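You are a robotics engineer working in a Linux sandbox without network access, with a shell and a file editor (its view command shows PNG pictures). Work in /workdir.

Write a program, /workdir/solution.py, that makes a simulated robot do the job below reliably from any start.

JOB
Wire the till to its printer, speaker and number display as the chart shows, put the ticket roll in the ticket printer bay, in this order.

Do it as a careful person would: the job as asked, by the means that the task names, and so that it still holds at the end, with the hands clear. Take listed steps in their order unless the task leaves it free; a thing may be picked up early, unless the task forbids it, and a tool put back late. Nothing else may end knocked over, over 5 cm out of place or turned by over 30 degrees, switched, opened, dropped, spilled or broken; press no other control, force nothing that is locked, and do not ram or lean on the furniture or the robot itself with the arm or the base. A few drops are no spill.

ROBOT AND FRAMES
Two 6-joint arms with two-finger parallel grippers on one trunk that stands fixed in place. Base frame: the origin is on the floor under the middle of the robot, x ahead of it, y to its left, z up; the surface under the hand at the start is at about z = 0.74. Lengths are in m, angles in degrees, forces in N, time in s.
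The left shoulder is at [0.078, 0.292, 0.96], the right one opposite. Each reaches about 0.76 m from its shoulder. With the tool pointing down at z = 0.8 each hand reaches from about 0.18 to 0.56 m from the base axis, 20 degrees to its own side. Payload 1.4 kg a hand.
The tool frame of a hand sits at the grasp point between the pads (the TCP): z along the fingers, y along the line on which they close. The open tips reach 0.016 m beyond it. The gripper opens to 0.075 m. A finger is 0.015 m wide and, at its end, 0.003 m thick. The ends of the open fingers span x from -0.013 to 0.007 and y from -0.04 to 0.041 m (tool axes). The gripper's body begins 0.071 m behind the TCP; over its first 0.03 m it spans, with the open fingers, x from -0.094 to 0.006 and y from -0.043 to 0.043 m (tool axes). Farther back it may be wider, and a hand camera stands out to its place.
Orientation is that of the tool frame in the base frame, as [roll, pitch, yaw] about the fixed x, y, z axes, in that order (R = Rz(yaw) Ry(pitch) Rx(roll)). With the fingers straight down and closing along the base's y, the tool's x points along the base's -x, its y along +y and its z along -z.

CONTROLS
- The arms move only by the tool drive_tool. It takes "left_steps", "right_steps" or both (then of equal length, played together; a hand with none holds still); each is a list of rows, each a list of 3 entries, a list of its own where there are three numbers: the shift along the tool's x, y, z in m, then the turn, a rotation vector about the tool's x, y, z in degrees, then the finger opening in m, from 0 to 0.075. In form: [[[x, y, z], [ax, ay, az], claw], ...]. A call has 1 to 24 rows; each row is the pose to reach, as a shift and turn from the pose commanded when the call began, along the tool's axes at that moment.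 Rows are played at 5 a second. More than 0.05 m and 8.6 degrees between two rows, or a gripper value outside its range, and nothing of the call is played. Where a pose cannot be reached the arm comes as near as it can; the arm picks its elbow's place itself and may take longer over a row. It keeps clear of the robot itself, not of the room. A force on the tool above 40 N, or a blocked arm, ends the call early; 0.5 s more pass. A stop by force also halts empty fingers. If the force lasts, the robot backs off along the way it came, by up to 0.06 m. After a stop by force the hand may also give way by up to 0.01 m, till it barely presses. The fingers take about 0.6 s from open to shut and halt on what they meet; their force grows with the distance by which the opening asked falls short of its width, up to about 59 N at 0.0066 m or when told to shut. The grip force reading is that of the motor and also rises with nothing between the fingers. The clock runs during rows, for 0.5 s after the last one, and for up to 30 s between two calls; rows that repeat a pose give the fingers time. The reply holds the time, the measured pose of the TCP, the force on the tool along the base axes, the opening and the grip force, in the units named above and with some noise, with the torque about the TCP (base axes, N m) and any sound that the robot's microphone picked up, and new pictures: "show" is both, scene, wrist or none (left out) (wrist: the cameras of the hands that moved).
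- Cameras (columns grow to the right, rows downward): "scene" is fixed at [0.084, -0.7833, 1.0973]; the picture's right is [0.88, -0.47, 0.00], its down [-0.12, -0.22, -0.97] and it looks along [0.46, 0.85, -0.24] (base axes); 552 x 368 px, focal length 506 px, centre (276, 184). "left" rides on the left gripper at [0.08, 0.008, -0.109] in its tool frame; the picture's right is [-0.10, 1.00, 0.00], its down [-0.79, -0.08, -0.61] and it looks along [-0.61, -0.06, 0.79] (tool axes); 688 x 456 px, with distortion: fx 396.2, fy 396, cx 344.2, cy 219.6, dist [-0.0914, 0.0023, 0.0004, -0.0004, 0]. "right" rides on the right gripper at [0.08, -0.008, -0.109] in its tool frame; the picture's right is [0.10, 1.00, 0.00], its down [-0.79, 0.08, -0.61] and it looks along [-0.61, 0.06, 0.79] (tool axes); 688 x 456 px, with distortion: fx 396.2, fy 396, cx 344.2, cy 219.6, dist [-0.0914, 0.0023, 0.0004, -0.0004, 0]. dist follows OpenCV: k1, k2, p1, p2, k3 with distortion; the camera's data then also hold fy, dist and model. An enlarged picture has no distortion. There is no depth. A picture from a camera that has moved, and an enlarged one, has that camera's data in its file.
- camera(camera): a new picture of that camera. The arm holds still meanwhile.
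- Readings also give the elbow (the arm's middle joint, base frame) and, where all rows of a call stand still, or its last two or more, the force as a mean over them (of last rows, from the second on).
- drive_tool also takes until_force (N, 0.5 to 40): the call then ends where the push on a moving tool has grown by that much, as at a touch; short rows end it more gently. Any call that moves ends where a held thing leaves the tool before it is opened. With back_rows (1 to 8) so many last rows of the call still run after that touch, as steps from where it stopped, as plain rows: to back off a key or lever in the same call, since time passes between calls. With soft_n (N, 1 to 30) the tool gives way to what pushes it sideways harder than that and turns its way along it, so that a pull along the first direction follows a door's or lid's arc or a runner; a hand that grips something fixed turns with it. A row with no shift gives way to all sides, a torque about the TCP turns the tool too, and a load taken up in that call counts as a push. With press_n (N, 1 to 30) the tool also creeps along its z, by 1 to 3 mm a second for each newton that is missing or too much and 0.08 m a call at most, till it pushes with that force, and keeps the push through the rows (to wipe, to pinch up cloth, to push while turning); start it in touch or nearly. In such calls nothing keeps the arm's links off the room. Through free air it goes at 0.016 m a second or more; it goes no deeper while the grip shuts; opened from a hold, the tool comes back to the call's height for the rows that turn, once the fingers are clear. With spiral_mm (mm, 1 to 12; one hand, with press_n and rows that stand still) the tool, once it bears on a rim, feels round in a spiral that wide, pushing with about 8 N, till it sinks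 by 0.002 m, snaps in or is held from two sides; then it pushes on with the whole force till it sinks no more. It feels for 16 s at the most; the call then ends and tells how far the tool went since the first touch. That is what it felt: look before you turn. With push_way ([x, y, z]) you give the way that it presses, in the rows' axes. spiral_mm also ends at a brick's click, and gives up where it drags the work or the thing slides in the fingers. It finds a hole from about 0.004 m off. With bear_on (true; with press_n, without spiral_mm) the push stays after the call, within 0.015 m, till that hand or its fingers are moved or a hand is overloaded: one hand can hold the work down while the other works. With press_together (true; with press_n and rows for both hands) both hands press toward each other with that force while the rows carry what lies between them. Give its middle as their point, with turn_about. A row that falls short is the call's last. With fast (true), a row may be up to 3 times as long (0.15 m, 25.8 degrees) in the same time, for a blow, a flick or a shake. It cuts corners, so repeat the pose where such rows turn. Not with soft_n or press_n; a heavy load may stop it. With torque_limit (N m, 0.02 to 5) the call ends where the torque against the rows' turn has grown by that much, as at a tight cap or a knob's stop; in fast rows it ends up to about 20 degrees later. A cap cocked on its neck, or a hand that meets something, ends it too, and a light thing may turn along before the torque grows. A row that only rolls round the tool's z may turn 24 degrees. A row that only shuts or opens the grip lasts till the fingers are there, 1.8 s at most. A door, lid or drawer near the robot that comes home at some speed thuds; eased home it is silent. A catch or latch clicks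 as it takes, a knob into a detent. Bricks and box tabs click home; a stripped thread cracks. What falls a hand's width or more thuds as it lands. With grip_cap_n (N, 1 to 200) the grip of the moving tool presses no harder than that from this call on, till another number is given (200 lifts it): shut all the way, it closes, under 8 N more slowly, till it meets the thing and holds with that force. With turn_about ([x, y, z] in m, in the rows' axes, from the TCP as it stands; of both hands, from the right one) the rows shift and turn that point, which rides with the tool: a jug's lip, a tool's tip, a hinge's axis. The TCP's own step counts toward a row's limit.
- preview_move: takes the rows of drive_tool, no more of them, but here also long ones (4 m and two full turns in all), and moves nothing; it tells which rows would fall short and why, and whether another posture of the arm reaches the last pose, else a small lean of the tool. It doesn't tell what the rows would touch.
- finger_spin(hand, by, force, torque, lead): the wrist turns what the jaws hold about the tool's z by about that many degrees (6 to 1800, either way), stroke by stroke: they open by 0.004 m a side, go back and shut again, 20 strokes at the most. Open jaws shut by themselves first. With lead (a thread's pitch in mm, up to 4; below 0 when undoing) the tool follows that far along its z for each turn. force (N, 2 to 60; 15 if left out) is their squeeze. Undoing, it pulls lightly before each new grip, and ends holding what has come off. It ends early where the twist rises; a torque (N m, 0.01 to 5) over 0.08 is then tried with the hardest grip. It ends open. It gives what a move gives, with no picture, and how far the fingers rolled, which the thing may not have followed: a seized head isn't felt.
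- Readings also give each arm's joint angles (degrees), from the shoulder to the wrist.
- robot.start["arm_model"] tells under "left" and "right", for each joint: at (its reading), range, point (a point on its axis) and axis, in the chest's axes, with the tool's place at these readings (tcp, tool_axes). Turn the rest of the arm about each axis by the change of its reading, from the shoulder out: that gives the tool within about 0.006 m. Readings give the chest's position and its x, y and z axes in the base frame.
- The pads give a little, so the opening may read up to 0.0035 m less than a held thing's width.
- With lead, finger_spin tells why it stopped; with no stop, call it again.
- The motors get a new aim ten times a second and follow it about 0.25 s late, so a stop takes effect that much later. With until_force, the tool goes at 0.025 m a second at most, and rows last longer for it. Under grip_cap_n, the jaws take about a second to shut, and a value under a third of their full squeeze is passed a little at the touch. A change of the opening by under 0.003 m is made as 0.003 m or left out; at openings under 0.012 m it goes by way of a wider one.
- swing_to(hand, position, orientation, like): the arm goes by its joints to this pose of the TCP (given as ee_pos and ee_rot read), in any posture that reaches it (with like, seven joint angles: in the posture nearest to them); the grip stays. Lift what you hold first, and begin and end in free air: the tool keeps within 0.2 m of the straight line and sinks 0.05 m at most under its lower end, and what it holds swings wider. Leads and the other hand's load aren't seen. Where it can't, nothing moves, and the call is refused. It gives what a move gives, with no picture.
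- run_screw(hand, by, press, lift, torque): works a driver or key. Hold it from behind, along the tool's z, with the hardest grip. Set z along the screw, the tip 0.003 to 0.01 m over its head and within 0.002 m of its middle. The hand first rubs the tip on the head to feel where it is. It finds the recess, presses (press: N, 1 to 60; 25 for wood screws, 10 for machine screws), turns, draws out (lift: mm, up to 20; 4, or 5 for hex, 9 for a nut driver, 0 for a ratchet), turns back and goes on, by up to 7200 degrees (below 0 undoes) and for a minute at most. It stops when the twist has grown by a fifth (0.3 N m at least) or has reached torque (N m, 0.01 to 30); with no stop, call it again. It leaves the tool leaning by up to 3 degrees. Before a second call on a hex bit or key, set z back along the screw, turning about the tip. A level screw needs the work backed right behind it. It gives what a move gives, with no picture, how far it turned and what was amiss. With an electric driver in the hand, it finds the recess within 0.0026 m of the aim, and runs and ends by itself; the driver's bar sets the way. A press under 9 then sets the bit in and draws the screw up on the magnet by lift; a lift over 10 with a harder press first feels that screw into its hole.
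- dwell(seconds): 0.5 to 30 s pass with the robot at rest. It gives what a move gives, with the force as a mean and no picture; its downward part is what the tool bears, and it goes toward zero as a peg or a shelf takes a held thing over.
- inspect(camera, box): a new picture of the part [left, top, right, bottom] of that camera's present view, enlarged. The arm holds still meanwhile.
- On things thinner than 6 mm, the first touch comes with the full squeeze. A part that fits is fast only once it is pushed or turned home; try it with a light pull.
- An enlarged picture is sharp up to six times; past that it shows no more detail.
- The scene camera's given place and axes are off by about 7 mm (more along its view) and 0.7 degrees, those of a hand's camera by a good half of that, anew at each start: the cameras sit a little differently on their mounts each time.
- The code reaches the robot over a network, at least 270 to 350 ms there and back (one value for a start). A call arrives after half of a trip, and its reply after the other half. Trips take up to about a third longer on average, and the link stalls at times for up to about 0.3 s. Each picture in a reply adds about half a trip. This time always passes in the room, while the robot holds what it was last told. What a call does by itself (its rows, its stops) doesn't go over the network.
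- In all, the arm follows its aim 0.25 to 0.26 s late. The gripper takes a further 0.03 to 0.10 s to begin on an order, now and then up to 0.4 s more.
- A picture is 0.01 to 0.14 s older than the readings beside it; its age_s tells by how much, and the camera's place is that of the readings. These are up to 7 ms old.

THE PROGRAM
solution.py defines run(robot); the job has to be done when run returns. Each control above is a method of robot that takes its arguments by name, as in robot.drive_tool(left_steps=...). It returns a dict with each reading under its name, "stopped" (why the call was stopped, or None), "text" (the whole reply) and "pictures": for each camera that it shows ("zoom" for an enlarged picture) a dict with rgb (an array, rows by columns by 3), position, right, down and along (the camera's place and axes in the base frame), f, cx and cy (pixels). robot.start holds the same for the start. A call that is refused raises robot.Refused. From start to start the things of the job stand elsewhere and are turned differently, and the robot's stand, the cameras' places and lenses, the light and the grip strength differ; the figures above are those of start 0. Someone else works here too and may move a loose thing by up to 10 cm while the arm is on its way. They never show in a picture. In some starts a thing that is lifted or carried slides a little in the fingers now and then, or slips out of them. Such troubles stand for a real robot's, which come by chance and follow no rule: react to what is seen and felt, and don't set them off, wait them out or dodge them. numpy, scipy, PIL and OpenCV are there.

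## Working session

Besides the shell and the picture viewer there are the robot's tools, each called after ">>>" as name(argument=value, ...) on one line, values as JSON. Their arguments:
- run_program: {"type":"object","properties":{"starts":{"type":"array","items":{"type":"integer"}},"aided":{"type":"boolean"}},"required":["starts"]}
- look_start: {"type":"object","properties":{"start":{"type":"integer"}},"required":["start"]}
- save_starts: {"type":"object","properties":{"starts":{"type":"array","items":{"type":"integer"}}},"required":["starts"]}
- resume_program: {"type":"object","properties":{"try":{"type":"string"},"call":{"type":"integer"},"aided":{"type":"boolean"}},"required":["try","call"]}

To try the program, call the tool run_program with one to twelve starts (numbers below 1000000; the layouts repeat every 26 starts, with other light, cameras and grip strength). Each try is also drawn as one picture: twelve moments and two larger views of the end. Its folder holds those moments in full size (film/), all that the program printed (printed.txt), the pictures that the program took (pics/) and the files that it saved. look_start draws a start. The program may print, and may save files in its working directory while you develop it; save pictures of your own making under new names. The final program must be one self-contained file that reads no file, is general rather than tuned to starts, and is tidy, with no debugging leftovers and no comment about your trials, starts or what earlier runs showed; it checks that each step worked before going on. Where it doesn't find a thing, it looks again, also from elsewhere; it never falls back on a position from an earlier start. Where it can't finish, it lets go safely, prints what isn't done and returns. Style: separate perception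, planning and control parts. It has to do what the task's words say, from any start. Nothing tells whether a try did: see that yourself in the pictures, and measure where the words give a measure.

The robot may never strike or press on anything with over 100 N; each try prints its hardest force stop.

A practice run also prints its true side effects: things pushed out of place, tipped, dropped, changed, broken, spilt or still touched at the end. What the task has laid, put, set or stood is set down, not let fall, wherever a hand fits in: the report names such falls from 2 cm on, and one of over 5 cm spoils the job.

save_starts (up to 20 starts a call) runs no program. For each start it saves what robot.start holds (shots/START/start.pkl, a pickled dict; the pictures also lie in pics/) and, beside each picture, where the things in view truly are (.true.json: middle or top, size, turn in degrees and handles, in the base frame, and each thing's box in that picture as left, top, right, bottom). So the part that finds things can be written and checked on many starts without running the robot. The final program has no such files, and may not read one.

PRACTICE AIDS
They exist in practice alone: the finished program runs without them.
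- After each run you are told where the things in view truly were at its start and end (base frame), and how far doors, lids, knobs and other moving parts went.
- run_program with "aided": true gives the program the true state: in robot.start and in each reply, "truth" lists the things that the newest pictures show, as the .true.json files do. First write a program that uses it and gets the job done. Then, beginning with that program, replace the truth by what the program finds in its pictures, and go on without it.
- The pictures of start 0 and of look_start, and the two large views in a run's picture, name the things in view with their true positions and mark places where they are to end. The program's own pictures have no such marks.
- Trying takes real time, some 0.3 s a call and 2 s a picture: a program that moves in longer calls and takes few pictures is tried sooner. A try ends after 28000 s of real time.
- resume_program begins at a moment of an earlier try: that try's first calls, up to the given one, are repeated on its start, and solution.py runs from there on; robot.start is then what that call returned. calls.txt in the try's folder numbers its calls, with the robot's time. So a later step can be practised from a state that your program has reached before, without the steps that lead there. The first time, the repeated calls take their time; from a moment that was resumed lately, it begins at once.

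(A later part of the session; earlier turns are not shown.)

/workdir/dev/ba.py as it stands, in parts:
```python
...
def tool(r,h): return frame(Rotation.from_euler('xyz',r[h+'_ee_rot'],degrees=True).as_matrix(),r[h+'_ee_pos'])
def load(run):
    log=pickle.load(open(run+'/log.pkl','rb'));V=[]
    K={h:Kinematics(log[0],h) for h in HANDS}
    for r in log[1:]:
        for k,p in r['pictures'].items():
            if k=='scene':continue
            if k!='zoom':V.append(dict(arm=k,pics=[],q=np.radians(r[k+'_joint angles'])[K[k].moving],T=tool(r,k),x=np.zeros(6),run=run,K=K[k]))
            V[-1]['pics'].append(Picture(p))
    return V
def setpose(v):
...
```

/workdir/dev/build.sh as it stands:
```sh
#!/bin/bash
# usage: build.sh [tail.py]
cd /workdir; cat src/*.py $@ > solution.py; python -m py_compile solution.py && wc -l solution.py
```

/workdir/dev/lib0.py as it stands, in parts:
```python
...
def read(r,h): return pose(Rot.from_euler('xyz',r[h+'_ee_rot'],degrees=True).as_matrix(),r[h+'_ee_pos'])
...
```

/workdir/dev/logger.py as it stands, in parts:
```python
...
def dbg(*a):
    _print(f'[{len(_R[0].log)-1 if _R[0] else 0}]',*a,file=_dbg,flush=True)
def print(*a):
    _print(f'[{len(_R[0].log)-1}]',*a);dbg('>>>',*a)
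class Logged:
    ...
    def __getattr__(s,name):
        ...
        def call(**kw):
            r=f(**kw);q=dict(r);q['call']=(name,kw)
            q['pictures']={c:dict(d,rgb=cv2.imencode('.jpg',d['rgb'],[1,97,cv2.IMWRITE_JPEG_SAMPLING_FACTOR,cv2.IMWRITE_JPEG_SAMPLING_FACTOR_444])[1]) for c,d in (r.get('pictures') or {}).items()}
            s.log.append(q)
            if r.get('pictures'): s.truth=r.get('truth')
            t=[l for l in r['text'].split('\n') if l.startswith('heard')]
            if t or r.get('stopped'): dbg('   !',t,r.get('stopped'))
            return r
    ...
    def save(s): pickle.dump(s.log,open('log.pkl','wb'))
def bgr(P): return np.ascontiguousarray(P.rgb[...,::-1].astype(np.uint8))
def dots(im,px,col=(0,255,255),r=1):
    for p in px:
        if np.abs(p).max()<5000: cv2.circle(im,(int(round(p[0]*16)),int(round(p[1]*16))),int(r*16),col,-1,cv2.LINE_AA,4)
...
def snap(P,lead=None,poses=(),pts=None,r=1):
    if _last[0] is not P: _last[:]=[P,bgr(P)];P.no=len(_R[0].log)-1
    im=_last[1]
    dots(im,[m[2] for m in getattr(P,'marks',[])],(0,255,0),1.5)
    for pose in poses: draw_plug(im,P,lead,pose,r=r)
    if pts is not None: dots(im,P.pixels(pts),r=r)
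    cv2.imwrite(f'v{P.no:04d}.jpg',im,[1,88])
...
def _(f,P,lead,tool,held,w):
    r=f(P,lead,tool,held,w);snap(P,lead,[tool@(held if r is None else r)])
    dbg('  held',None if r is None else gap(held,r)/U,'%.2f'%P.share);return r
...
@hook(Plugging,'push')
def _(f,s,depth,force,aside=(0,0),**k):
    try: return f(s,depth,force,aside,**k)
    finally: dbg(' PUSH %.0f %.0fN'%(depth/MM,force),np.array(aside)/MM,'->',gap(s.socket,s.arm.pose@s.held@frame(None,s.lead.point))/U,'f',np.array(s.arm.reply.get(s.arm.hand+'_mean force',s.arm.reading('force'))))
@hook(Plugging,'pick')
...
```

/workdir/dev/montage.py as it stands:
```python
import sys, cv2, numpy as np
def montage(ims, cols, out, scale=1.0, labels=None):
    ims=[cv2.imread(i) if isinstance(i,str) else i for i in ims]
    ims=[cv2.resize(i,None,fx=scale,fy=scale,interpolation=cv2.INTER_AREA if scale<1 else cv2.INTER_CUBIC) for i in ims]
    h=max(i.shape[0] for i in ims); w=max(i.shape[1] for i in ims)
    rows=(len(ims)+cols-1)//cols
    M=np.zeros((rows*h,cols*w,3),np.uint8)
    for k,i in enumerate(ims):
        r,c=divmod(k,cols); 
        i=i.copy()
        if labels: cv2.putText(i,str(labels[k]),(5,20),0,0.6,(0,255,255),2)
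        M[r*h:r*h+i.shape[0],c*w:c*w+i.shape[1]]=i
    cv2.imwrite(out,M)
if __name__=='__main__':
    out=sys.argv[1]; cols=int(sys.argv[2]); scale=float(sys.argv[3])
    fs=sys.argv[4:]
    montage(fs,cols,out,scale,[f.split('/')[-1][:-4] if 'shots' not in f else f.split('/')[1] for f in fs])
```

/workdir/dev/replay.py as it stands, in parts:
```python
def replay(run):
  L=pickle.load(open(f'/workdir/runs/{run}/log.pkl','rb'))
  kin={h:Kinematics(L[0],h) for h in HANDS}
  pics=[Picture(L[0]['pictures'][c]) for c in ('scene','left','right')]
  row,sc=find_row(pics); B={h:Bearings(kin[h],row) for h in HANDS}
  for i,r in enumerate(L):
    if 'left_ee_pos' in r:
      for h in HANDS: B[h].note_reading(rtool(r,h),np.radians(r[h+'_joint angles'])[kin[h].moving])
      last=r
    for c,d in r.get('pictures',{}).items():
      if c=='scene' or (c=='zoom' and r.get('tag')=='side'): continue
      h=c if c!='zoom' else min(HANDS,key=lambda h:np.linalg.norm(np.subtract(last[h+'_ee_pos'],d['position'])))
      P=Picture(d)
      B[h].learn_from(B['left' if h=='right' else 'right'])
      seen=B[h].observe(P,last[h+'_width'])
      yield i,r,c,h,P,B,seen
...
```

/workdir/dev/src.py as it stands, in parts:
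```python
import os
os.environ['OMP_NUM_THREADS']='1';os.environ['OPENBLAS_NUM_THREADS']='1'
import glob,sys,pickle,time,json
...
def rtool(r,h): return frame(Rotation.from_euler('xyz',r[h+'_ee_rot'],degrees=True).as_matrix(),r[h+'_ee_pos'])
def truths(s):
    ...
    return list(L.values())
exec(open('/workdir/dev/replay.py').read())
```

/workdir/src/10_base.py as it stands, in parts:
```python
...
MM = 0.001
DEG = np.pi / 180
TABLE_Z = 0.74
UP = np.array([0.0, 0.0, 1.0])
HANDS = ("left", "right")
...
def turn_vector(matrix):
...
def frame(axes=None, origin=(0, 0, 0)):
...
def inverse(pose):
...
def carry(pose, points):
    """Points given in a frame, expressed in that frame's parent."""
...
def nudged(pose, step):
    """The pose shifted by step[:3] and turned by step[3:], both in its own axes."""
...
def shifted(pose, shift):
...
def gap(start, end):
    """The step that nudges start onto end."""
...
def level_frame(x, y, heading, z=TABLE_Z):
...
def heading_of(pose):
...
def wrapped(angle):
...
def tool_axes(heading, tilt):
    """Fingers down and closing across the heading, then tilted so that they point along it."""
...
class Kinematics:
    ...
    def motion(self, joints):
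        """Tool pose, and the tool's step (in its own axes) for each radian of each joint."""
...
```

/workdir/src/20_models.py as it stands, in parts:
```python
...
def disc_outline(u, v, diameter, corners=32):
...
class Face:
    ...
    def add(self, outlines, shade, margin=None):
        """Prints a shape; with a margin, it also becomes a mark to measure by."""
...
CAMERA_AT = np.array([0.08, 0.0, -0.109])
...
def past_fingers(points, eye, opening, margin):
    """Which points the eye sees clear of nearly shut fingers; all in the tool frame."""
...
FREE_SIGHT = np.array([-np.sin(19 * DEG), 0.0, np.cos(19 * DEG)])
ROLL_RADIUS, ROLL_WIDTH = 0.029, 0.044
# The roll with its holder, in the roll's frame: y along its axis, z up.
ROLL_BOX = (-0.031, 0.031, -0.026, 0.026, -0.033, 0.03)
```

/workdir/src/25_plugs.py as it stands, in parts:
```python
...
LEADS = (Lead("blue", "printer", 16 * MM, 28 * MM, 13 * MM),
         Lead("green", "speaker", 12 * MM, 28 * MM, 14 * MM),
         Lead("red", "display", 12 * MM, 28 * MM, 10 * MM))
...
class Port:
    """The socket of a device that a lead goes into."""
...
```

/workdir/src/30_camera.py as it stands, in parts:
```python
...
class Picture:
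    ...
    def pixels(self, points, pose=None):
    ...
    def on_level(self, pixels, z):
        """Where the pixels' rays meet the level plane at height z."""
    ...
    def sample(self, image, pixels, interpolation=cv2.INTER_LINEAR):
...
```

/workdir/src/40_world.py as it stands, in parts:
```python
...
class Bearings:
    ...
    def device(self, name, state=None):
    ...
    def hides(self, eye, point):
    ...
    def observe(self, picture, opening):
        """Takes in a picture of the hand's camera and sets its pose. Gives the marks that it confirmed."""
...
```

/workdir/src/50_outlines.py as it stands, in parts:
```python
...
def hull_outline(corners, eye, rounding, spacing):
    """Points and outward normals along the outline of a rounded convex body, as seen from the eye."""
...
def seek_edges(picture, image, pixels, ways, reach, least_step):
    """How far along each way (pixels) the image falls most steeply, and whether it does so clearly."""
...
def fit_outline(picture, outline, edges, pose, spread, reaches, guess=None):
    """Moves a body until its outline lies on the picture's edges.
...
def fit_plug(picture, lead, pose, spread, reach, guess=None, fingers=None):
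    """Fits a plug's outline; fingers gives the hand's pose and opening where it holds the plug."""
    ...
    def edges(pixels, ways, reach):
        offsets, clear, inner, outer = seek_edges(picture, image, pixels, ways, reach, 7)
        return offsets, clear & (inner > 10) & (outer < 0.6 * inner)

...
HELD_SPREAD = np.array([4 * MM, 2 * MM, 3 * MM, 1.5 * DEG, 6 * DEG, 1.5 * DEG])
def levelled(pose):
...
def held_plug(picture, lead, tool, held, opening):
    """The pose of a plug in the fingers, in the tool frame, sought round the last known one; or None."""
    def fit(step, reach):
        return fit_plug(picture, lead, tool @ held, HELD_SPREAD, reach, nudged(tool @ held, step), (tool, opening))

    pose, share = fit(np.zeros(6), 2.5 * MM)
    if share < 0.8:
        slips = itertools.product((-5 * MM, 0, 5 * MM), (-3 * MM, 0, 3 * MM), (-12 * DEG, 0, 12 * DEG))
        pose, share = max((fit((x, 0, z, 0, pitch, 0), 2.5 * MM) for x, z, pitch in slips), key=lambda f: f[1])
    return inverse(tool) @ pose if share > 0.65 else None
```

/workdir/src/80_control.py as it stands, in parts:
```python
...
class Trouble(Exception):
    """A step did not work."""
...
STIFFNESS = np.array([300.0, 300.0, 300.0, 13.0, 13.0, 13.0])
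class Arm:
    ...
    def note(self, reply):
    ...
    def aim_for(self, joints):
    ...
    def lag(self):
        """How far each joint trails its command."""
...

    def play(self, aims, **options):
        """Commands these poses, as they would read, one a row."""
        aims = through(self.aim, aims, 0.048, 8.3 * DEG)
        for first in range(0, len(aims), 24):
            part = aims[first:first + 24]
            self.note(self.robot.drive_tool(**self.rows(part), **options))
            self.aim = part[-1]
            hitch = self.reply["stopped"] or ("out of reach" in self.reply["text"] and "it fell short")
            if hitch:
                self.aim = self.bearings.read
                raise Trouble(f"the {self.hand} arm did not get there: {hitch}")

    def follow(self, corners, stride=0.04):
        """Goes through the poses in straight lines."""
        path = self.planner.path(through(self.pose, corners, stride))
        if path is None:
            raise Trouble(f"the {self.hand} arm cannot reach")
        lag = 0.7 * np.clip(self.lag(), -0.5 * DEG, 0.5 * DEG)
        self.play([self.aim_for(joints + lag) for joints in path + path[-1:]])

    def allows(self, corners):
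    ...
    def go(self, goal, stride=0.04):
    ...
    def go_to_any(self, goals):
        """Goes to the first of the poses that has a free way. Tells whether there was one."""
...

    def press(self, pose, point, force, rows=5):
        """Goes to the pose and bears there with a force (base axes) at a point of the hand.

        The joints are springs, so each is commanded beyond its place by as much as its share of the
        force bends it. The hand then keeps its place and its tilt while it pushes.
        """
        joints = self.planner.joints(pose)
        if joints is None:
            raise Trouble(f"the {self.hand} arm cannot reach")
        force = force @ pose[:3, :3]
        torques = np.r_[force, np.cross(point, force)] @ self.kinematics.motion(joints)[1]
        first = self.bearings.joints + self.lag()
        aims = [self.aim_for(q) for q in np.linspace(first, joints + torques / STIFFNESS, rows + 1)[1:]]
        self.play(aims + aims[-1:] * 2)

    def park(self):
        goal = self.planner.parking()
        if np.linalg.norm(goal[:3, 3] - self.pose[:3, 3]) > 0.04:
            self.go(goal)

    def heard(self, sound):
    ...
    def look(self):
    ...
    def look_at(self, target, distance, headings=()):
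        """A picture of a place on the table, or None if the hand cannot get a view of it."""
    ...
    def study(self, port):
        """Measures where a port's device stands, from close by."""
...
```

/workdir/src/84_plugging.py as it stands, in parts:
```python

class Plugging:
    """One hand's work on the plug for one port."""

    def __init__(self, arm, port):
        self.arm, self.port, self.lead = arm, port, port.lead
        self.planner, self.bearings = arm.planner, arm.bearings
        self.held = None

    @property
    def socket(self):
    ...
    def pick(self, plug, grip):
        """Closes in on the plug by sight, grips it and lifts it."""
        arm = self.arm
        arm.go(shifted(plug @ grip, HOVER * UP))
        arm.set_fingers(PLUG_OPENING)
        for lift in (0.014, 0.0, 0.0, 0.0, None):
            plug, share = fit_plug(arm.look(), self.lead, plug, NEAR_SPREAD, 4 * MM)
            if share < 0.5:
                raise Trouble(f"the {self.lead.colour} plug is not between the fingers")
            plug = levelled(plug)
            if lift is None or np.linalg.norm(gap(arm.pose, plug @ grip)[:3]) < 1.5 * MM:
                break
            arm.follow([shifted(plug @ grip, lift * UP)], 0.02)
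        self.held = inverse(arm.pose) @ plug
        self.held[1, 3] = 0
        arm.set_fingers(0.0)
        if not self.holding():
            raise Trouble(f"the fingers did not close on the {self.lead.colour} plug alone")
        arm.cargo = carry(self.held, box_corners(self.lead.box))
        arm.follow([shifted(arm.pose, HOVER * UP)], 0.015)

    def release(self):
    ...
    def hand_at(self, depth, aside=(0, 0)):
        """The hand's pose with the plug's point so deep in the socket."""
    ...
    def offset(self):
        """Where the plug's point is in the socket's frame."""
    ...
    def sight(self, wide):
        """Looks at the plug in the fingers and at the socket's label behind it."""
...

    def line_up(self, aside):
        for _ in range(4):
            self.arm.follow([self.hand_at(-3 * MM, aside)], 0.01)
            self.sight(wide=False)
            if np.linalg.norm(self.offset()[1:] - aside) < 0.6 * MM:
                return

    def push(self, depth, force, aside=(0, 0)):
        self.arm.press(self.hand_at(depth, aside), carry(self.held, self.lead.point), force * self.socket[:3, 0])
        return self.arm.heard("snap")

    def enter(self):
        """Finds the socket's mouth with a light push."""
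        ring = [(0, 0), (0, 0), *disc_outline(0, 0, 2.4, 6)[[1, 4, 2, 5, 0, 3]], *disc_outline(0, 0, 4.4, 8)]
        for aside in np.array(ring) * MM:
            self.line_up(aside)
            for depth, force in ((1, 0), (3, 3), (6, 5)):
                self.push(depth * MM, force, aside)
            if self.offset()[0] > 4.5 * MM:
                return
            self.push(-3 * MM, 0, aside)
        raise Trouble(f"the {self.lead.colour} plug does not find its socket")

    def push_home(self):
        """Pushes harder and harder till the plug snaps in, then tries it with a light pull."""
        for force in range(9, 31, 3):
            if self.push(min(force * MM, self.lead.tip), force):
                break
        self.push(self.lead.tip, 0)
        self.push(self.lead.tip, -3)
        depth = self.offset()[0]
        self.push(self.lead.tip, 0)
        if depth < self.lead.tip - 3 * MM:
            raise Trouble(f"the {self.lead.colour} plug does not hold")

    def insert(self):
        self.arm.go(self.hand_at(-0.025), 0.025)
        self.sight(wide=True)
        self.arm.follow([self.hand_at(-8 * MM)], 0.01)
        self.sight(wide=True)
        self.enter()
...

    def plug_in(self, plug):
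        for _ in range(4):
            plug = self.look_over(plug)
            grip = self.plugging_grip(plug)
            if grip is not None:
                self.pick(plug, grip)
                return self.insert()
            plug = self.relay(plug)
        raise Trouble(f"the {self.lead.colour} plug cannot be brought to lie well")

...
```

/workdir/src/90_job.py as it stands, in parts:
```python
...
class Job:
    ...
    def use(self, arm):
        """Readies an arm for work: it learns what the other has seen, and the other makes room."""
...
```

```bash
cd /workdir; cat > dev/t_lag3.py <<'EOF'
exec(open('/workdir/dev/src.py').read())
np.set_printoptions(precision=2)
run=sys.argv[1]
L=pickle.load(open(f'runs/{run}/log.pkl','rb'))
def wg(a,b): return np.r_[b[:3,3]-a[:3,3],turn_vector(b[:3,:3]@a[:3,:3].T)]/U
D=[]
for h in HANDS:
  aim=rtool(L[0],h);pa=aim;pl=np.zeros(6)
  for i,r in enumerate(L[1:],1):
    n,kw=r['call']
    if n!='drive_tool' or h+'_steps' not in kw: continue
    st=kw[h+'_steps'];read=rtool(r,h)
    aim=nudged(aim,np.r_[st[-1][0],np.radians(st[-1][1])])
    if r['stopped']: break
    d=wg(pa,aim);l=wg(read,aim)
    if np.linalg.norm(d[:3])>0.01 and np.linalg.norm(l[:3])<6 and np.linalg.norm(pl[:3])<6: D.append(np.r_[d,pl,l,len(st)])
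    pa=aim;pl=l
D=np.array(D);n=np.linalg.norm(D[:,:3],axis=1)
for lo,hi in ((0,5),(5,30),(30,1000)):
  E=D[(n>lo)&(n<hi)];print(lo,hi,len(E))
  for k in range(6):
    A=np.c_[np.ones(len(E)),E[:,6+k],np.tanh(E[:,k]/(3 if k<3 else 0.5))]
    c=np.linalg.lstsq(A,E[:,12+k],rcond=None)[0];print('  ',k,c,'sd %.2f -> %.2f'%(E[:,12+k].std(),(E[:,12+k]-A@c).std()))
EOF
python dev/t_lag3.py 012_start0
```

```text
0 5 19
   0 [-0.    0.3   0.45] sd 0.71 -> 0.66
   1 [0.07 0.67 0.45] sd 0.69 -> 0.46
   2 [-0.09  0.81  0.33] sd 1.46 -> 0.81
   3 [0.04 0.72 0.17] sd 0.23 -> 0.17
   4 [-0.04  0.13  0.3 ] sd 0.18 -> 0.14
   5 [0.03 0.73 0.27] sd 0.23 -> 0.15
5 30 31
   0 [ 0.2   0.38 -0.4 ] sd 0.68 -> 0.57
   1 [ 0.09  0.45 -0.21] sd 0.61 -> 0.57
   2 [-0.38  0.3   0.13] sd 1.13 -> 1.07
   3 [0.01 0.11 0.09] sd 0.17 -> 0.15
   4 [0.03 0.08 0.13] sd 0.18 -> 0.16
   5 [0.   0.59 0.15] sd 0.18 -> 0.11
30 1000 40
   0 [-0.09  0.27  0.11] sd 0.80 -> 0.76
   1 [-0.06  0.16 -0.05] sd 0.81 -> 0.80
   2 [-0.03  0.06  0.6 ] sd 1.35 -> 1.21
   3 [ 0.03  0.19 -0.03] sd 0.17 -> 0.16
   4 [ 0.03 -0.12  0.11] sd 0.18 -> 0.15
   5 [-0.01 -0.23  0.08] sd 0.15 -> 0.13
```

```bash
cd /workdir; python - <<'EOF'
p='src/80_control.py'; s=open(p).read()
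s=s.replace('''            if hitch:
                self.aim = self.bearings.read
''','''            if hitch:
                self.note(self.robot.dwell(seconds=1.0))
                self.aim = self.bearings.read
''')
s=s.replace('''        lag = 0.7 * np.clip(self.lag(), -0.5 * DEG, 0.5 * DEG)
        self.play([self.aim_for(joints + lag) for joints in path + path[-1:]])
''','''        lag = 0.0 if self.strained() else 0.5 * self.lag()
        self.play([self.aim_for(joints + lag) for joints in path + path[-1:]])
        if self.strained():
            self.aim = self.bearings.read
''')
s=s.replace('''    def play(self''','''    def strained(self):
        """Whether the hand is farther from its command than friction accounts for."""
        return np.linalg.norm(gap(self.bearings.read, self.aim) * (1, 1, 1, 0.2, 0.2, 0.2)) > 8 * MM

    def play(self''')
old=s[s.index('    def press(self'):s.index('    def park(self')]
new='''    def press(self, poses, point, force):
        """Goes through the poses, bearing with a force (base axes) at a point of the hand.

        The joints are springs, so each is commanded beyond its place by as much as its share of the
        force bends it. The hand then keeps its place and its tilt while it pushes.
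        """
        path = self.planner.path(poses)
        if path is None:
            raise Trouble(f"the {self.hand} arm cannot reach")
        force = force @ poses[0][:3, :3]
        bend = np.r_[force, np.cross(point, force)] @ self.kinematics.motion(path[0])[1] / STIFFNESS
        ramp = np.linspace(self.bearings.joints + self.lag(), path[0] + bend, 5)[1:-1]
        self.play([self.aim_for(joints) for joints in (*ramp, *np.add(path + path[-1:], bend))])

'''
s=s.replace(old,new)
open(p,'w').write(s)

p='src/84_plugging.py'; s=open(p).read()
old=s[s.index('    def line_up(self'):s.index('    def plug_in(self')]
new='''    def line_up(self, aside):
        for _ in range(3):
            self.arm.follow([self.hand_at(-4 * MM, aside)], 0.01)
            self.sight(wide=False)
            if np.linalg.norm(self.offset()[1:] - aside) < 1.2 * MM:
                return

    def push(self, depth, force, asides=((0, 0),)):
        """Pushes along the socket, aiming at this depth. Tells whether the plug snapped in."""
        poses = [self.hand_at(depth, aside) for aside in asides]
        self.arm.press(poses, carry(self.held, self.lead.point), force * self.socket[:3, 0])
        return self.arm.heard("snap")

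    def enter(self, aside):
        """Slides the plug's tip into the socket, feeling round if it meets the rim. Tells whether it went in."""
        turns = np.linspace(0, 1, 19)
        spiral = np.c_[np.cos(6 * np.pi * turns), np.sin(6 * np.pi * turns)] * (1 + 3 * turns[:, None]) * MM
        self.push(0.0, 0, [aside])
        for asides in ([aside], [*(aside + spiral), aside]):
            if self.push(4 * MM, 4, asides) or self.push(10 * MM, 9, [aside]):
                return True
            if self.offset()[0] - 9 * GIVE > 5.3 * MM:
                return True
        return False

    def push_home(self, most):
        """Pushes harder and harder till the plug snaps in. Tells whether it then stands a light pull."""
        home = self.lead.tip + 1 * MM
        snapped = any(self.push(home, force) for force in range(12, most + 1, 3))
        self.push(home, -3)
        holds = self.offset()[0] > self.lead.tip - (3 * MM if snapped else 0)
        self.push(home, 0)
        return holds

    def insert(self):
        self.arm.go(self.hand_at(-0.02), 0.025)
        self.sight(wide=True)
        for attempt, aside in enumerate(np.array([(0, 0), (0, 0), (0, -1.5), (1.5, 0), (-1.5, 0), (0, 1.5)]) * MM):
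            self.line_up(aside)
            if (self.enter(aside) or attempt > 1) and self.push_home(21 if attempt < 3 else 24):
                self.release()
                self.planner.bench.filled.add(self.port)
                return self.arm.follow([shifted(self.arm.pose, 0.03 * UP - 0.02 * self.socket[:3, 0])], 0.02)
            self.push(-8 * MM, 0)
            self.sight(wide=True)
        raise Trouble(f"the {self.lead.colour} plug does not go home")

'''
s=s.replace(old,new)
s=s.replace('''class Plugging:''','''# How far the arm's links bend, unseen by its readings, for each newton of a push.
GIVE = 0.3 * MM


class Plugging:''')
s=s.replace('''        for lift in (0.014, 0.0, 0.0, 0.0, None):''','''        for lift in (0.012, 0.0, 0.0, None):''')
s=s.replace("if lift is None or np.linalg.norm(gap(arm.pose, plug @ grip)[:3]) < 1.5 * MM:","if lift is None or np.linalg.norm(gap(arm.pose, plug @ grip)[:3]) < 2.2 * MM:")
open(p,'w').write(s)

p='src/50_outlines.py'; s=open(p).read()
s=s.replace("return offsets, clear & (inner > 10) & (outer < 0.6 * inner)","return offsets, clear & (outer < 0.6 * np.maximum(inner, 0)) & (inner > (10 if fingers is None else -25))")
s=s.replace('''    def fit(step, reach):
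        return fit_plug(picture, lead, tool @ held, HELD_SPREAD, reach, nudged(tool @ held, step), (tool, opening))

    pose, share = fit(np.zeros(6), 2.5 * MM)
    if share < 0.8:
        slips = itertools.product((-5 * MM, 0, 5 * MM), (-3 * MM, 0, 3 * MM), (-12 * DEG, 0, 12 * DEG))
        pose, share = max((fit((x, 0, z, 0, pitch, 0), 2.5 * MM) for x, z, pitch in slips), key=lambda f: f[1])
    return inverse(tool) @ pose if share > 0.65 else None
''','''    def fit(step):
        pose, share = fit_plug(picture, lead, last, HELD_SPREAD, 2.5 * MM, nudged(last, step), (tool, opening))
        return share - 0.04 * np.linalg.norm(gap(last, pose) / HELD_SPREAD), pose

    last = tool @ held
    score, pose = fit(np.zeros(6))
    if score < 0.75:
        slips = itertools.product((-5 * MM, 0, 5 * MM), (-3 * MM, 0, 3 * MM), (-12 * DEG, 0, 12 * DEG))
        score, pose = max((fit((x, 0, z, 0, pitch, 0)) for x, z, pitch in slips), key=lambda entry: entry[0])
    return inverse(tool) @ pose if score > 0.55 else None
''')
open(p,'w').write(s)

p='dev/logger.py'; s=open(p).read()
s=s.replace("r=f(**kw);q=dict(r);q['call']=(name,kw)","t0=time.time();r=f(**kw);q=dict(r);q['call']=(name,kw);q['wall']=time.time()-t0")
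s=s.replace("def _(f,s,depth,force,aside=(0,0),**k):\n    try: return f(s,depth,force,aside,**k)","def _(f,s,depth,force,asides=((0,0),),**k):\n    try: return f(s,depth,force,asides,**k)")
s=s.replace("np.array(aside)/MM,'->'","np.array(asides[-1])/MM,len(asides),'->'")
s=s.replace("""    r=f(P,lead,tool,held,w);snap(""","""    P.args=(lead.colour,P.pose,tool,held,w);_R[0].log[-1]['held_args']=P.args
    r=f(P,lead,tool,held,w);snap(""")
open(p,'w').write(s)
EOF
cat > dev/x3.py <<'EOF'
def run(robot):
    robot=Logged(robot)
    try:
        job=Job(robot);A=job.use(job.arms[0]);B=A.bearings
        port=Port('printer',LEADS[0])
        A.study(port)
        T=[t for t in robot.start['truth'] if t['name']=='ticket roll'][0];c=np.array(T['centre']);yaw=T['yaw']*DEG
        def tag(P,name): robot.log[-1]['tag']=name;robot.log[-1]['pose']=P.pose;robot.log[-1]['tool']=A.pose;robot.log[-1]['printer']=B.device('printer');dbg(name,[ (t['name'],t.get('centre',t.get('top')),t.get('yaw')) for t in robot.truth if 'roll' in t['name'] or 'bay' in t['name']])
        bay=carry(B.device('printer'),(0.05,0,0.08))
        for d,tilt,hd in ((0.25,10,0),(0.2,-8,0),(0.2,25,0),(0.2,10,40),(0.2,10,-40)):
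            ax=tool_axes(hd*DEG,tilt*DEG);pose=frame(ax,bay-ax@(CAMERA_AT+d*FREE_SIGHT))
            if A.go_to_any([pose]): tag(A.look(),'bay')
        for up in (0.09,0.05):
            if A.go_to_any([frame(tool_axes(0,10*DEG),bay+UP*up)]): tag(A.look(),'bay')
        for d,hd in ((0.33,0),(0.22,0),(0.22,50*DEG),(0.22,-50*DEG)):
            P=A.look_at(c,d,[hd])
            if P: tag(P,'roll')
        hd=wrapped(2*(yaw+np.pi/2))/2
        for up in (0.08,0.05):
            if A.go_to_any([frame(tool_axes(hd,10*DEG),c+UP*up)]): tag(A.look(),'roll')
    finally: robot.save()
EOF
dev/build.sh dev/logger.py dev/x3.py
```

```text
1666 solution.py
```

>>> run_program(starts=[0,2], aided=true)

```text
start 0: the program ran to its end; ended at 45 s after 27 calls; force stops 0; side effects: none; picture: runs/013_start0/film.png
truly, at the start (base frame, m): blue lead middle [0.355, 0.242, 0.743]; blue plug middle [0.43, 0.139, 0.746], turned -102.0 degrees; blue plug middle [0.465, 0.305, 0.746], turned -102.0 degrees; green lead middle [0.318, -0.036, 0.744]; green plug middle [0.416, -0.01, 0.746], turned -115.0 degrees; green plug middle [0.361, -0.127, 0.746], turned -114.0 degrees; red lead middle [0.335, -0.114, 0.743]; red plug middle [0.448, 0.067, 0.746], turned -86.0 degrees; red plug middle [0.48, -0.275, 0.746], turned -87.0 degrees; ticket roll middle [0.442, 0.464, 0.773], turned -27.0 degrees; roll holder middle [0.442, 0.464, 0.745], turned -27.0 degrees
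truly, at the end (base frame, m): blue lead middle [0.355, 0.242, 0.743]; blue plug middle [0.43, 0.139, 0.746], turned -102.0 degrees; blue plug middle [0.465, 0.305, 0.746], turned -102.0 degrees; green lead middle [0.318, -0.036, 0.744]; green plug middle [0.416, -0.01, 0.746], turned -115.0 degrees; green plug middle [0.361, -0.127, 0.746], turned -114.0 degrees; red lead middle [0.335, -0.114, 0.743]; red plug middle [0.448, 0.067, 0.746], turned -86.0 degrees; red plug middle [0.48, -0.275, 0.746], turned -87.0 degrees; ticket roll middle [0.442, 0.464, 0.773], turned -27.0 degrees; roll holder middle [0.442, 0.464, 0.745], turned -27.0 degrees

start 2: the program ran to its end; ended at 56 s after 42 calls; force stops 0; side effects: none; picture: runs/013_start2/film.png
truly, at the start (base frame, m): blue lead middle [0.3, 0.289, 0.743]; blue plug middle [0.378, 0.188, 0.746], turned -100.0 degrees; blue plug middle [0.409, 0.355, 0.746], turned -101.0 degrees; green lead middle [0.334, -0.162, 0.743]; green plug middle [0.372, -0.068, 0.746], turned -62.0 degrees; green plug middle [0.433, -0.183, 0.746], turned -62.0 degrees; red lead middle [0.28, -0.154, 0.742]; red plug middle [0.399, 0.025, 0.746], turned -87.0 degrees; red plug middle [0.417, -0.32, 0.746], turned -87.0 degrees; ticket roll middle [0.448, 0.442, 0.773], turned 132.0 degrees; ticket printer bay top [0.534, 0.31, 0.82], turned -90.0 degrees; roll holder middle [0.449, 0.442, 0.745], turned 132.0 degrees; cream till middle [0.642, 0.038, 0.808], turned -96.0 degrees
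truly, at the end (base frame, m): blue lead middle [0.3, 0.289, 0.743]; blue plug middle [0.378, 0.188, 0.746], turned -100.0 degrees; blue plug middle [0.409, 0.355, 0.746], turned -101.0 degrees; green lead middle [0.334, -0.162, 0.743]; green plug middle [0.372, -0.068, 0.746], turned -62.0 degrees; green plug middle [0.433, -0.183, 0.746], turned -62.0 degrees; red lead middle [0.28, -0.154, 0.742]; red plug middle [0.399, 0.025, 0.746], turned -87.0 degrees; red plug middle [0.417, -0.32, 0.746], turned -87.0 degrees; ticket roll middle [0.448, 0.442, 0.773], turned 132.0 degrees; ticket printer bay top [0.534, 0.31, 0.82], turned -90.0 degrees; roll holder middle [0.449, 0.442, 0.745], turned 132.0 degrees; calculator middle [0.726, 0.6, 0.75], turned -78.0 degrees; cream till middle [0.642, 0.038, 0.808], turned -96.0 degrees
```

```bash
cd /workdir; for s in 0 2; do grep -v "  pic" runs/013_start$s/debug.txt | cut -c1-200; done; python - <<'EOF'
import pickle
for s in (0,2):
    L=pickle.load(open(f'runs/013_start{s}/log.pkl','rb'))
    print([(r['call'][0][:3],len(r['pictures']),round(r['wall'],1),round(r.get('time_s',0),0)) for r in L[1:]])
EOF
ls -la --time-style=full-iso runs/013_start*/debug.txt runs/013_start*/v0000.jpg; python dev/montage.py /tmp/m.png 3 0.7 $(ls runs/013_start2/v*.jpg | tail -12)
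```

```text
[0] STUDY left the blue lead into the printer
[6]  device (531,308,740.0,h-0) off [ 0.   0.2 -0.1  1.8 -0.3  0.6] mount [-2.7 -0.8  2.   0.3 -0.  -0.5]
[9] bay [('ticket roll', [0.442, 0.464, 0.773], -27.0), ('ticket printer bay', [0.584, 0.31, 0.82], -90.0), ('roll holder', [0.442, 0.464, 0.745], -27.0)]
[12] roll [('ticket roll', [0.442, 0.464, 0.773], -27.0), ('roll holder', [0.442, 0.464, 0.745], -27.0)]
[15] roll [('ticket roll', [0.442, 0.464, 0.773], -27.0), ('roll holder', [0.442, 0.464, 0.745], -27.0)]
[18] roll [('ticket roll', [0.442, 0.464, 0.773], -27.0), ('roll holder', [0.442, 0.464, 0.745], -27.0)]
[21] roll [('ticket roll', [0.442, 0.464, 0.773], -27.0), ('ticket printer bay', [0.584, 0.31, 0.82], -90.0), ('roll holder', [0.442, 0.464, 0.745], -27.0)]
[24] roll [('ticket roll', [0.442, 0.464, 0.773], -27.0), ('roll holder', [0.442, 0.464, 0.745], -27.0)]
[27] roll [('ticket roll', [0.442, 0.464, 0.773], -27.0), ('roll holder', [0.442, 0.464, 0.745], -27.0)]
[0] STUDY left the blue lead into the printer
[6]  device (489,312,740.0,h0) off [-0.  -0.2 -0.   0.   0.  -0.6] mount [ 3.5  0.6 -3.9  0.2  0.1 -0.4]
[9] bay [('ticket roll', [0.448, 0.442, 0.773], 132.0), ('ticket printer bay', [0.534, 0.31, 0.82], -90.0), ('roll holder', [0.449, 0.442, 0.745], 132.0)]
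[12] bay [('ticket roll', [0.448, 0.442, 0.773], 132.0), ('ticket printer bay', [0.534, 0.31, 0.82], -90.0), ('roll holder', [0.449, 0.442, 0.745], 132.0)]
[15] bay [('ticket roll', [0.448, 0.442, 0.773], 132.0), ('ticket printer bay', [0.534, 0.31, 0.82], -90.0), ('roll holder', [0.449, 0.442, 0.745], 132.0)]
[18] bay [('ticket roll', [0.448, 0.442, 0.773], 132.0), ('ticket printer bay', [0.534, 0.31, 0.82], -90.0), ('roll holder', [0.449, 0.442, 0.745], 132.0)]
[21] bay [('ticket roll', [0.448, 0.442, 0.773], 132.0), ('ticket printer bay', [0.534, 0.31, 0.82], -90.0), ('roll holder', [0.449, 0.442, 0.745], 132.0)]
[24] bay [('ticket roll', [0.448, 0.442, 0.773], 132.0), ('ticket printer bay', [0.534, 0.31, 0.82], -90.0), ('roll holder', [0.449, 0.442, 0.745], 132.0)]
[27] roll [('ticket roll', [0.448, 0.442, 0.773], 132.0), ('ticket printer bay', [0.534, 0.31, 0.82], -90.0), ('roll holder', [0.449, 0.442, 0.745], 132.0)]
[30] roll [('ticket roll', [0.448, 0.442, 0.773], 132.0), ('ticket printer bay', [0.534, 0.31, 0.82], -90.0), ('roll holder', [0.449, 0.442, 0.745], 132.0)]
[33] roll [('ticket roll', [0.448, 0.442, 0.773], 132.0), ('ticket printer bay', [0.534, 0.31, 0.82], -90.0), ('roll holder', [0.449, 0.442, 0.745], 132.0)]
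[36] roll [('ticket roll', [0.448, 0.442, 0.773], 132.0), ('ticket printer bay', [0.534, 0.31, 0.82], -90.0), ('roll holder', [0.449, 0.442, 0.745], 132.0)]
[39] roll [('ticket roll', [0.448, 0.442, 0.773], 132.0), ('ticket printer bay', [0.534, 0.31, 0.82], -90.0), ('roll holder', [0.449, 0.442, 0.745], 132.0)]
[42] roll [('ticket roll', [0.448, 0.442, 0.773], 132.0), ('ticket printer bay', [0.534, 0.31, 0.82], -90.0), ('roll holder', [0.449, 0.442, 0.745], 132.0)]
[('pre', 0, 1.3, 0), ('dri', 0, 1.2, 5.0), ('dri', 1, 1.4, 6.0), ('pre', 0, 0.5, 0), ('dri', 0, 0.7, 9.0), ('dri', 1, 1.3, 10.0), ('pre', 0, 0.9, 0), ('dri', 0, 1.4, 15.0), ('dri', 1, 1.3, 16.0), ('pre', 0, 1.3, 0), ('dri', 0, 1.6, 22.0), ('dri', 1, 1.4, 23.0), ('pre', 0, 0.4, 0), ('dri', 0, 0.8, 25.0), ('dri', 1, 1.4, 26.0), ('pre', 0, 0.4, 0), ('dri', 0, 1.0, 29.0), ('dri', 1, 1.4, 30.0), ('pre', 0, 0.4, 0), ('dri', 0, 1.8, 35.0), ('dri', 1, 1.4, 36.0), ('pre', 0, 0.4, 0), ('dri', 0, 1.8, 41.0), ('dri', 1, 1.3, 42.0), ('pre', 0, 0.3, 0), ('dri', 0, 0.6, 44.0), ('dri', 1, 1.1, 45.0)]
[('pre', 0, 1.1, 0), ('dri', 0, 1.1, 4.0), ('dri', 1, 1.5, 5.0), ('pre', 0, 0.5, 0), ('dri', 0, 0.8, 8.0), ('dri', 1, 1.3, 9.0), ('pre', 0, 0.4, 0), ('dri', 0, 1.3, 12.0), ('dri', 1, 1.3, 13.0), ('pre', 0, 0.5, 0), ('dri', 0, 0.6, 16.0), ('dri', 1, 1.5, 17.0), ('pre', 0, 0.3, 0), ('dri', 0, 1.0, 19.0), ('dri', 1, 1.4, 20.0), ('pre', 0, 0.3, 0), ('dri', 0, 1.6, 24.0), ('dri', 1, 1.4, 25.0), ('pre', 0, 0.3, 0), ('dri', 0, 1.0, 28.0), ('dri', 1, 1.5, 29.0), ('pre', 0, 0.3, 0), ('dri', 0, 0.7, 31.0), ('dri', 1, 1.4, 32.0), ('pre', 0, 0.3, 0), ('dri', 0, 0.9, 34.0), ('dri', 1, 1.5, 35.0), ('pre', 0, 0.3, 0), ('dri', 0, 0.7, 38.0), ('dri', 1, 1.2, 38.0), ('pre', 0, 0.3, 0), ('dri', 0, 1.0, 42.0), ('dri', 1, 1.6, 42.0), ('pre', 0, 0.3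, 0), ('dri', 0, 1.7, 47.0), ('dri', 1, 1.6, 48.0), ('pre', 0, 0.3, 0), ('dri', 0, 1.6, 52.0), ('dri', 1, 1.6, 53.0), ('pre', 0, 0.3, 0), ('dri', 0, 0.5, 55.0), ('dri', 1, 1.3, 56.0)]
-rw-r--r-- 1 agent agent  1263 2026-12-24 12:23:44.766708256 +0000 runs/013_start0/debug.txt
-rw-r--r-- 1 agent agent 38777 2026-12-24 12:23:09.496744878 +0000 runs/013_start0/v0000.jpg
-rw-r--r-- 1 agent agent  2407 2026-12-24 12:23:52.174952664 +0000 runs/013_start2/debug.txt
-rw-r--r-- 1 agent agent 35015 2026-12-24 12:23:08.154298446 +0000 runs/013_start2/v0000.jpg
```

View /tmp/m.png

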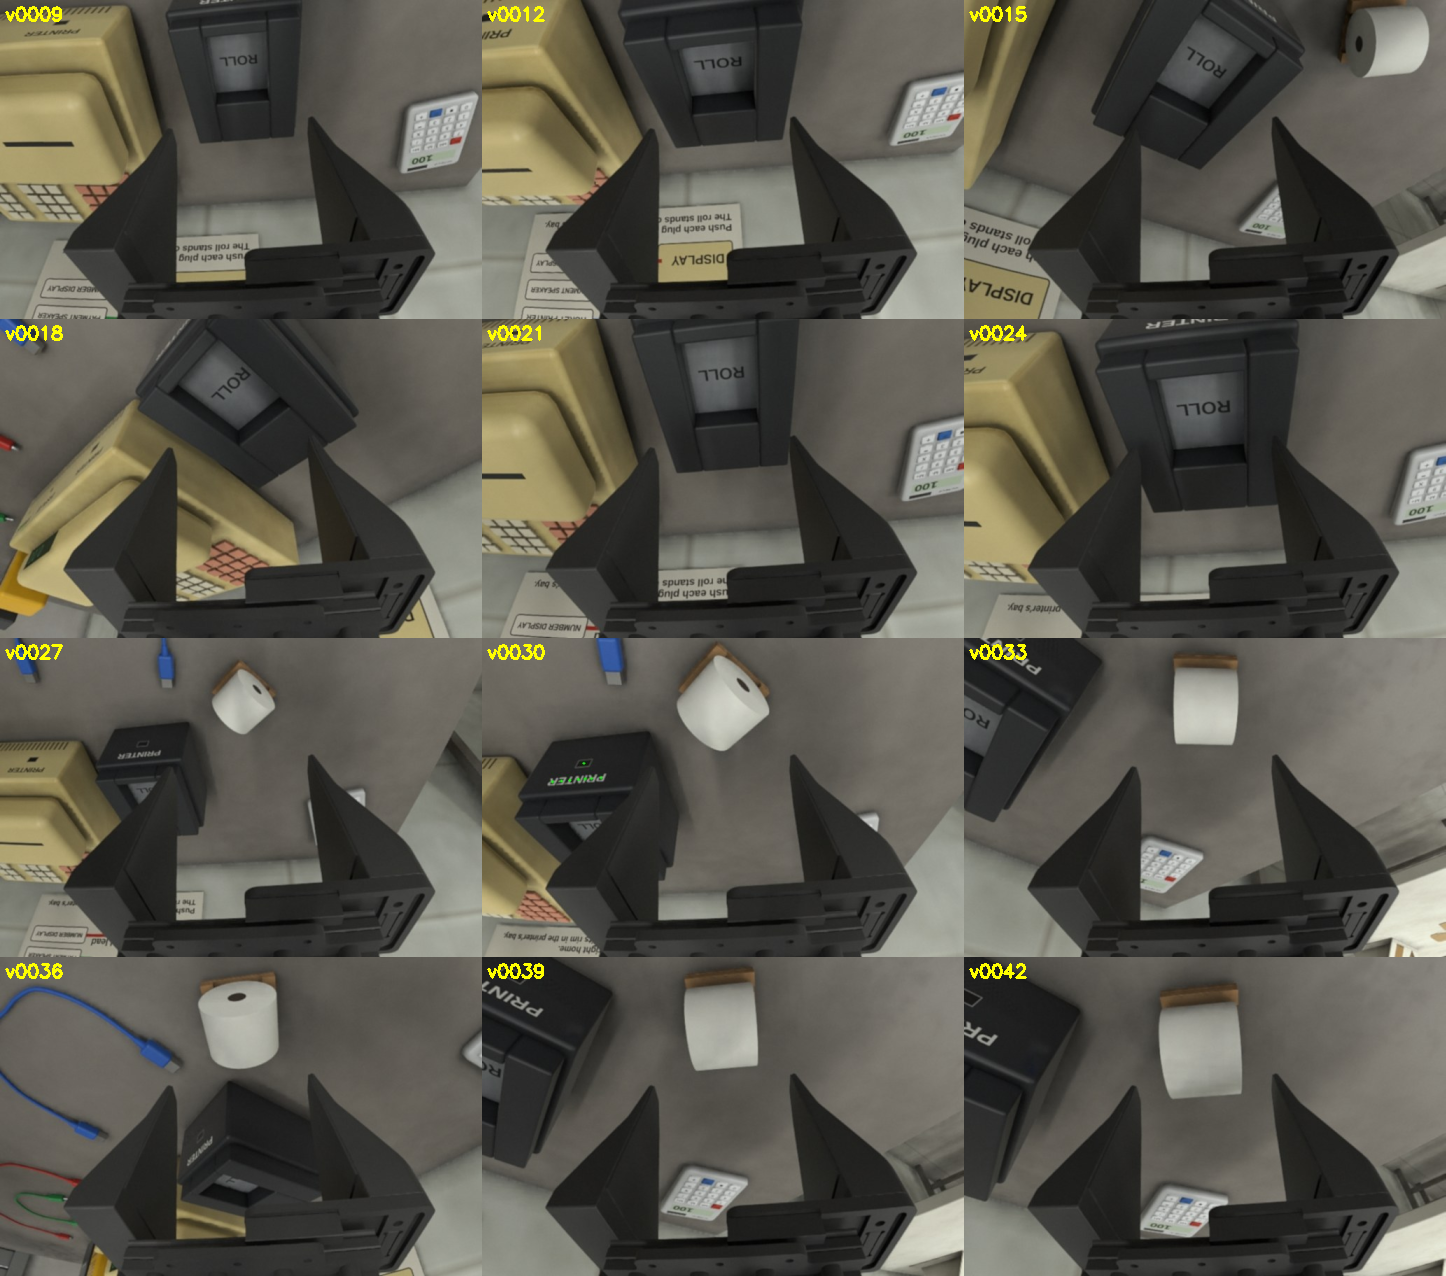

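```bash
cd /workdir
cat > src/55_roll.py <<'EOF'


# ======================================================================================
# Perception: the ticket roll
# ======================================================================================

ROLL_SPREAD = np.array([0.02, 0.02, 3 * MM, 2 * DEG, 0.01 * DEG, 25 * DEG])
HELD_ROLL_SPREAD = np.array([6 * MM, 1 * MM, 6 * MM, 1 * DEG, 0.01 * DEG, 1 * DEG])


def whiteness(picture):
    """Brightness of the pixels that have no colour, as a multiple of the table's."""
    rgb = cv2.GaussianBlur(picture.rgb, (0, 0), 0.7) + 1
    plain = rgb[rgb.min(axis=2) > np.maximum(0.72 * rgb.max(axis=2), 60)]
    rgb = rgb / np.percentile(plain, 30, axis=0).astype(np.float32)
    return 2 * rgb.min(axis=2) - rgb.max(axis=2)


def roll_outline(picture, pose):
    return hull_outline(ROLL_RIMS, carry(inverse(pose), picture.pose[:3, 3]), 0.0, 2 * MM)


def fit_roll(picture, pose, spread, reach, fingers=None):
    """Fits the roll's outline; fingers gives the hand's pose and opening where it holds the roll."""
    image = whiteness(picture)

    def outline(placed):
        points, normals = roll_outline(picture, placed)
        if fingers is None:
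            return points, normals
        to_tool = inverse(fingers[0])
        free = past_fingers(carry(to_tool @ placed, points), carry(to_tool, picture.pose[:3, 3]), fingers[1], 0.0)
        return points[free], normals[free]

    def edges(pixels, ways, reach):
        offsets, clear, inner, _ = seek_edges(picture, image, pixels, ways, reach, 0.1)
        return offsets, clear & (inner > 1.0)

    return fit_outline(picture, outline, edges, pose, spread, np.geomspace(reach, 1.2 * MM, 5))


def standing_roll(picture, bearings):
    """The pose of the roll where it stands on its rim on the table or on its holder, or None."""
    level, eye = TABLE_Z + ROLL_RADIUS + 3 * MM, picture.pose[:3, 3]
    white = whiteness(picture)
    mask = ndimage.binary_fill_holes(white > 1.3)
    inside = cv2.distanceTransform(np.pad(mask, 1).astype(np.uint8), cv2.DIST_L2, 5)[1:-1, 1:-1]
    labels, count = ndimage.label((inside > 8) & (inside > 0.85 * ndimage.maximum_filter(inside, 31)))
    soft = cv2.GaussianBlur(mask.astype(np.float32), (0, 0), 1.5)
    fits = []
    for row, column in ndimage.center_of_mass(inside, labels, np.arange(1, count + 1)):
        middle = picture.on_level((column, row), level)
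        radius = inside[int(row), int(column)] * ((middle - eye) @ picture.pose[:3, 2]) / picture.focal[0]
        if not 0.014 < radius < 0.04 or np.linalg.norm(middle - eye) > 0.7 or bearings.hides(eye, middle):
            continue
        poses, scores = [level_frame(*middle[:2], heading, level) for heading in np.arange(0, 180, 12) * DEG], []
        for pose in poses:
            points, normals = roll_outline(picture, pose)
            bands = points + normals * np.array([-3 * MM, 3 * MM])[:, None, None]
            scores.append(np.subtract(*picture.sample(soft, picture.pixels(carry(pose, bands))).mean(axis=1)))
        peaks = [i for i in np.argsort(scores)[::-1] if scores[i] >= max(0.2, *np.roll(scores, 1 - i)[:3])]
        fits += [fit_roll(picture, poses[i], ROLL_SPREAD, 7 * MM) for i in peaks[:3]]
    fits = [(pose, share) for pose, share in fits if share > 0.68 and abs(pose[2, 3] - level) < 0.025]
    return levelled(max(fits, key=lambda fit: fit[1])[0]) if fits else None
EOF
python - <<'EOF'
p='/workdir/src/20_models.py'; s=open(p).read()
s=s.replace('''ROLL_BOX = (-0.031, 0.031, -0.026, 0.026, -0.033, 0.03)
''','''ROLL_BOX = (-0.031, 0.031, -0.026, 0.026, -0.033, 0.03)
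ROLL_RIMS = np.array([(x, side * ROLL_WIDTH / 2, z) for x, z in disc_outline(0, 0, 2 * ROLL_RADIUS) for side in (-1, 1)])
''')
open(p,'w').write(s)
p='/workdir/dev/replay.py'; s=open(p).read()
s=s.replace("def replay(run):\n  L=pickle.load(open(f'/workdir/runs/{run}/log.pkl','rb'))\n","""def load(run):
  L=pickle.load(open(f'/workdir/runs/{run}/log.pkl','rb'))
  for r in L:
    for d in (r.get('pictures') or {}).values():
      if d['rgb'].ndim<3: d['rgb']=cv2.imdecode(d['rgb'],1)
  return L
def replay(run):
  L=load(run)
""")
s=s.replace("seen=B[h].observe(P,last[h+'_width'])","seen=P.marks=B[h].observe(P,last[h+'_width'])")
open(p,'w').write(s)
EOF
cat > dev/t_roll.py <<'EOF'
exec(open('/workdir/dev/src.py').read())
ims=[]
for run in sys.argv[1:]:
  for i,r,c,h,P,B,seen in replay(run):
    t=time.time();p=standing_roll(P,B[h]);im=bgr(P)
    if p is not None:
        dots(im,P.pixels(carry(p,roll_outline(P,p)[0])))
        print(run,i,p[:3,3]*1000,'%.1f'%(heading_of(p)/DEG%180),'%.2f'%fit_roll(P,p,ROLL_SPREAD,3*MM)[1],'%.1fs'%(time.time()-t))
    elif r.get('tag')=='roll': print(run,i,'MISSED')
    if p is not None or r.get('tag')=='roll': ims.append(im)
montage(ims[:20],4,'/tmp/m.png',0.55)
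EOF
python dev/t_roll.py 013_start0 013_start2
```

```text
013_start0 0 [451.   456.2  772.72] 62.8 0.78 0.5s
013_start0 12 [436.89 466.06 776.62] 62.8 1.00 0.6s
013_start0 15 [436.03 462.9  774.71] 62.6 1.00 0.7s
013_start0 18 [435.08 465.12 775.45] 62.9 0.76 1.4s
013_start0 21 [435.89 463.82 774.93] 62.6 1.00 0.6s
013_start0 24 [434.63 466.23 775.27] 63.0 0.76 0.6s
013_start0 27 [434.66 465.95 774.61] 62.9 0.76 0.9s
013_start2 0 [448.13 441.82 772.38] 43.0 0.79 0.4s
013_start2 27 [449.21 443.7  775.61] 42.8 1.00 0.3s
013_start2 30 [450.66 442.19 774.43] 42.4 1.00 0.6s
013_start2 33 [450.   444.04 774.71] 42.5 0.98 1.1s
013_start2 36 [449.87 441.58 774.12] 42.1 1.00 0.5s
013_start2 39 [449.78 444.68 774.4 ] 42.3 1.00 0.8s
013_start2 42 [450.26 443.07 773.75] 42.2 0.88 0.7s
```

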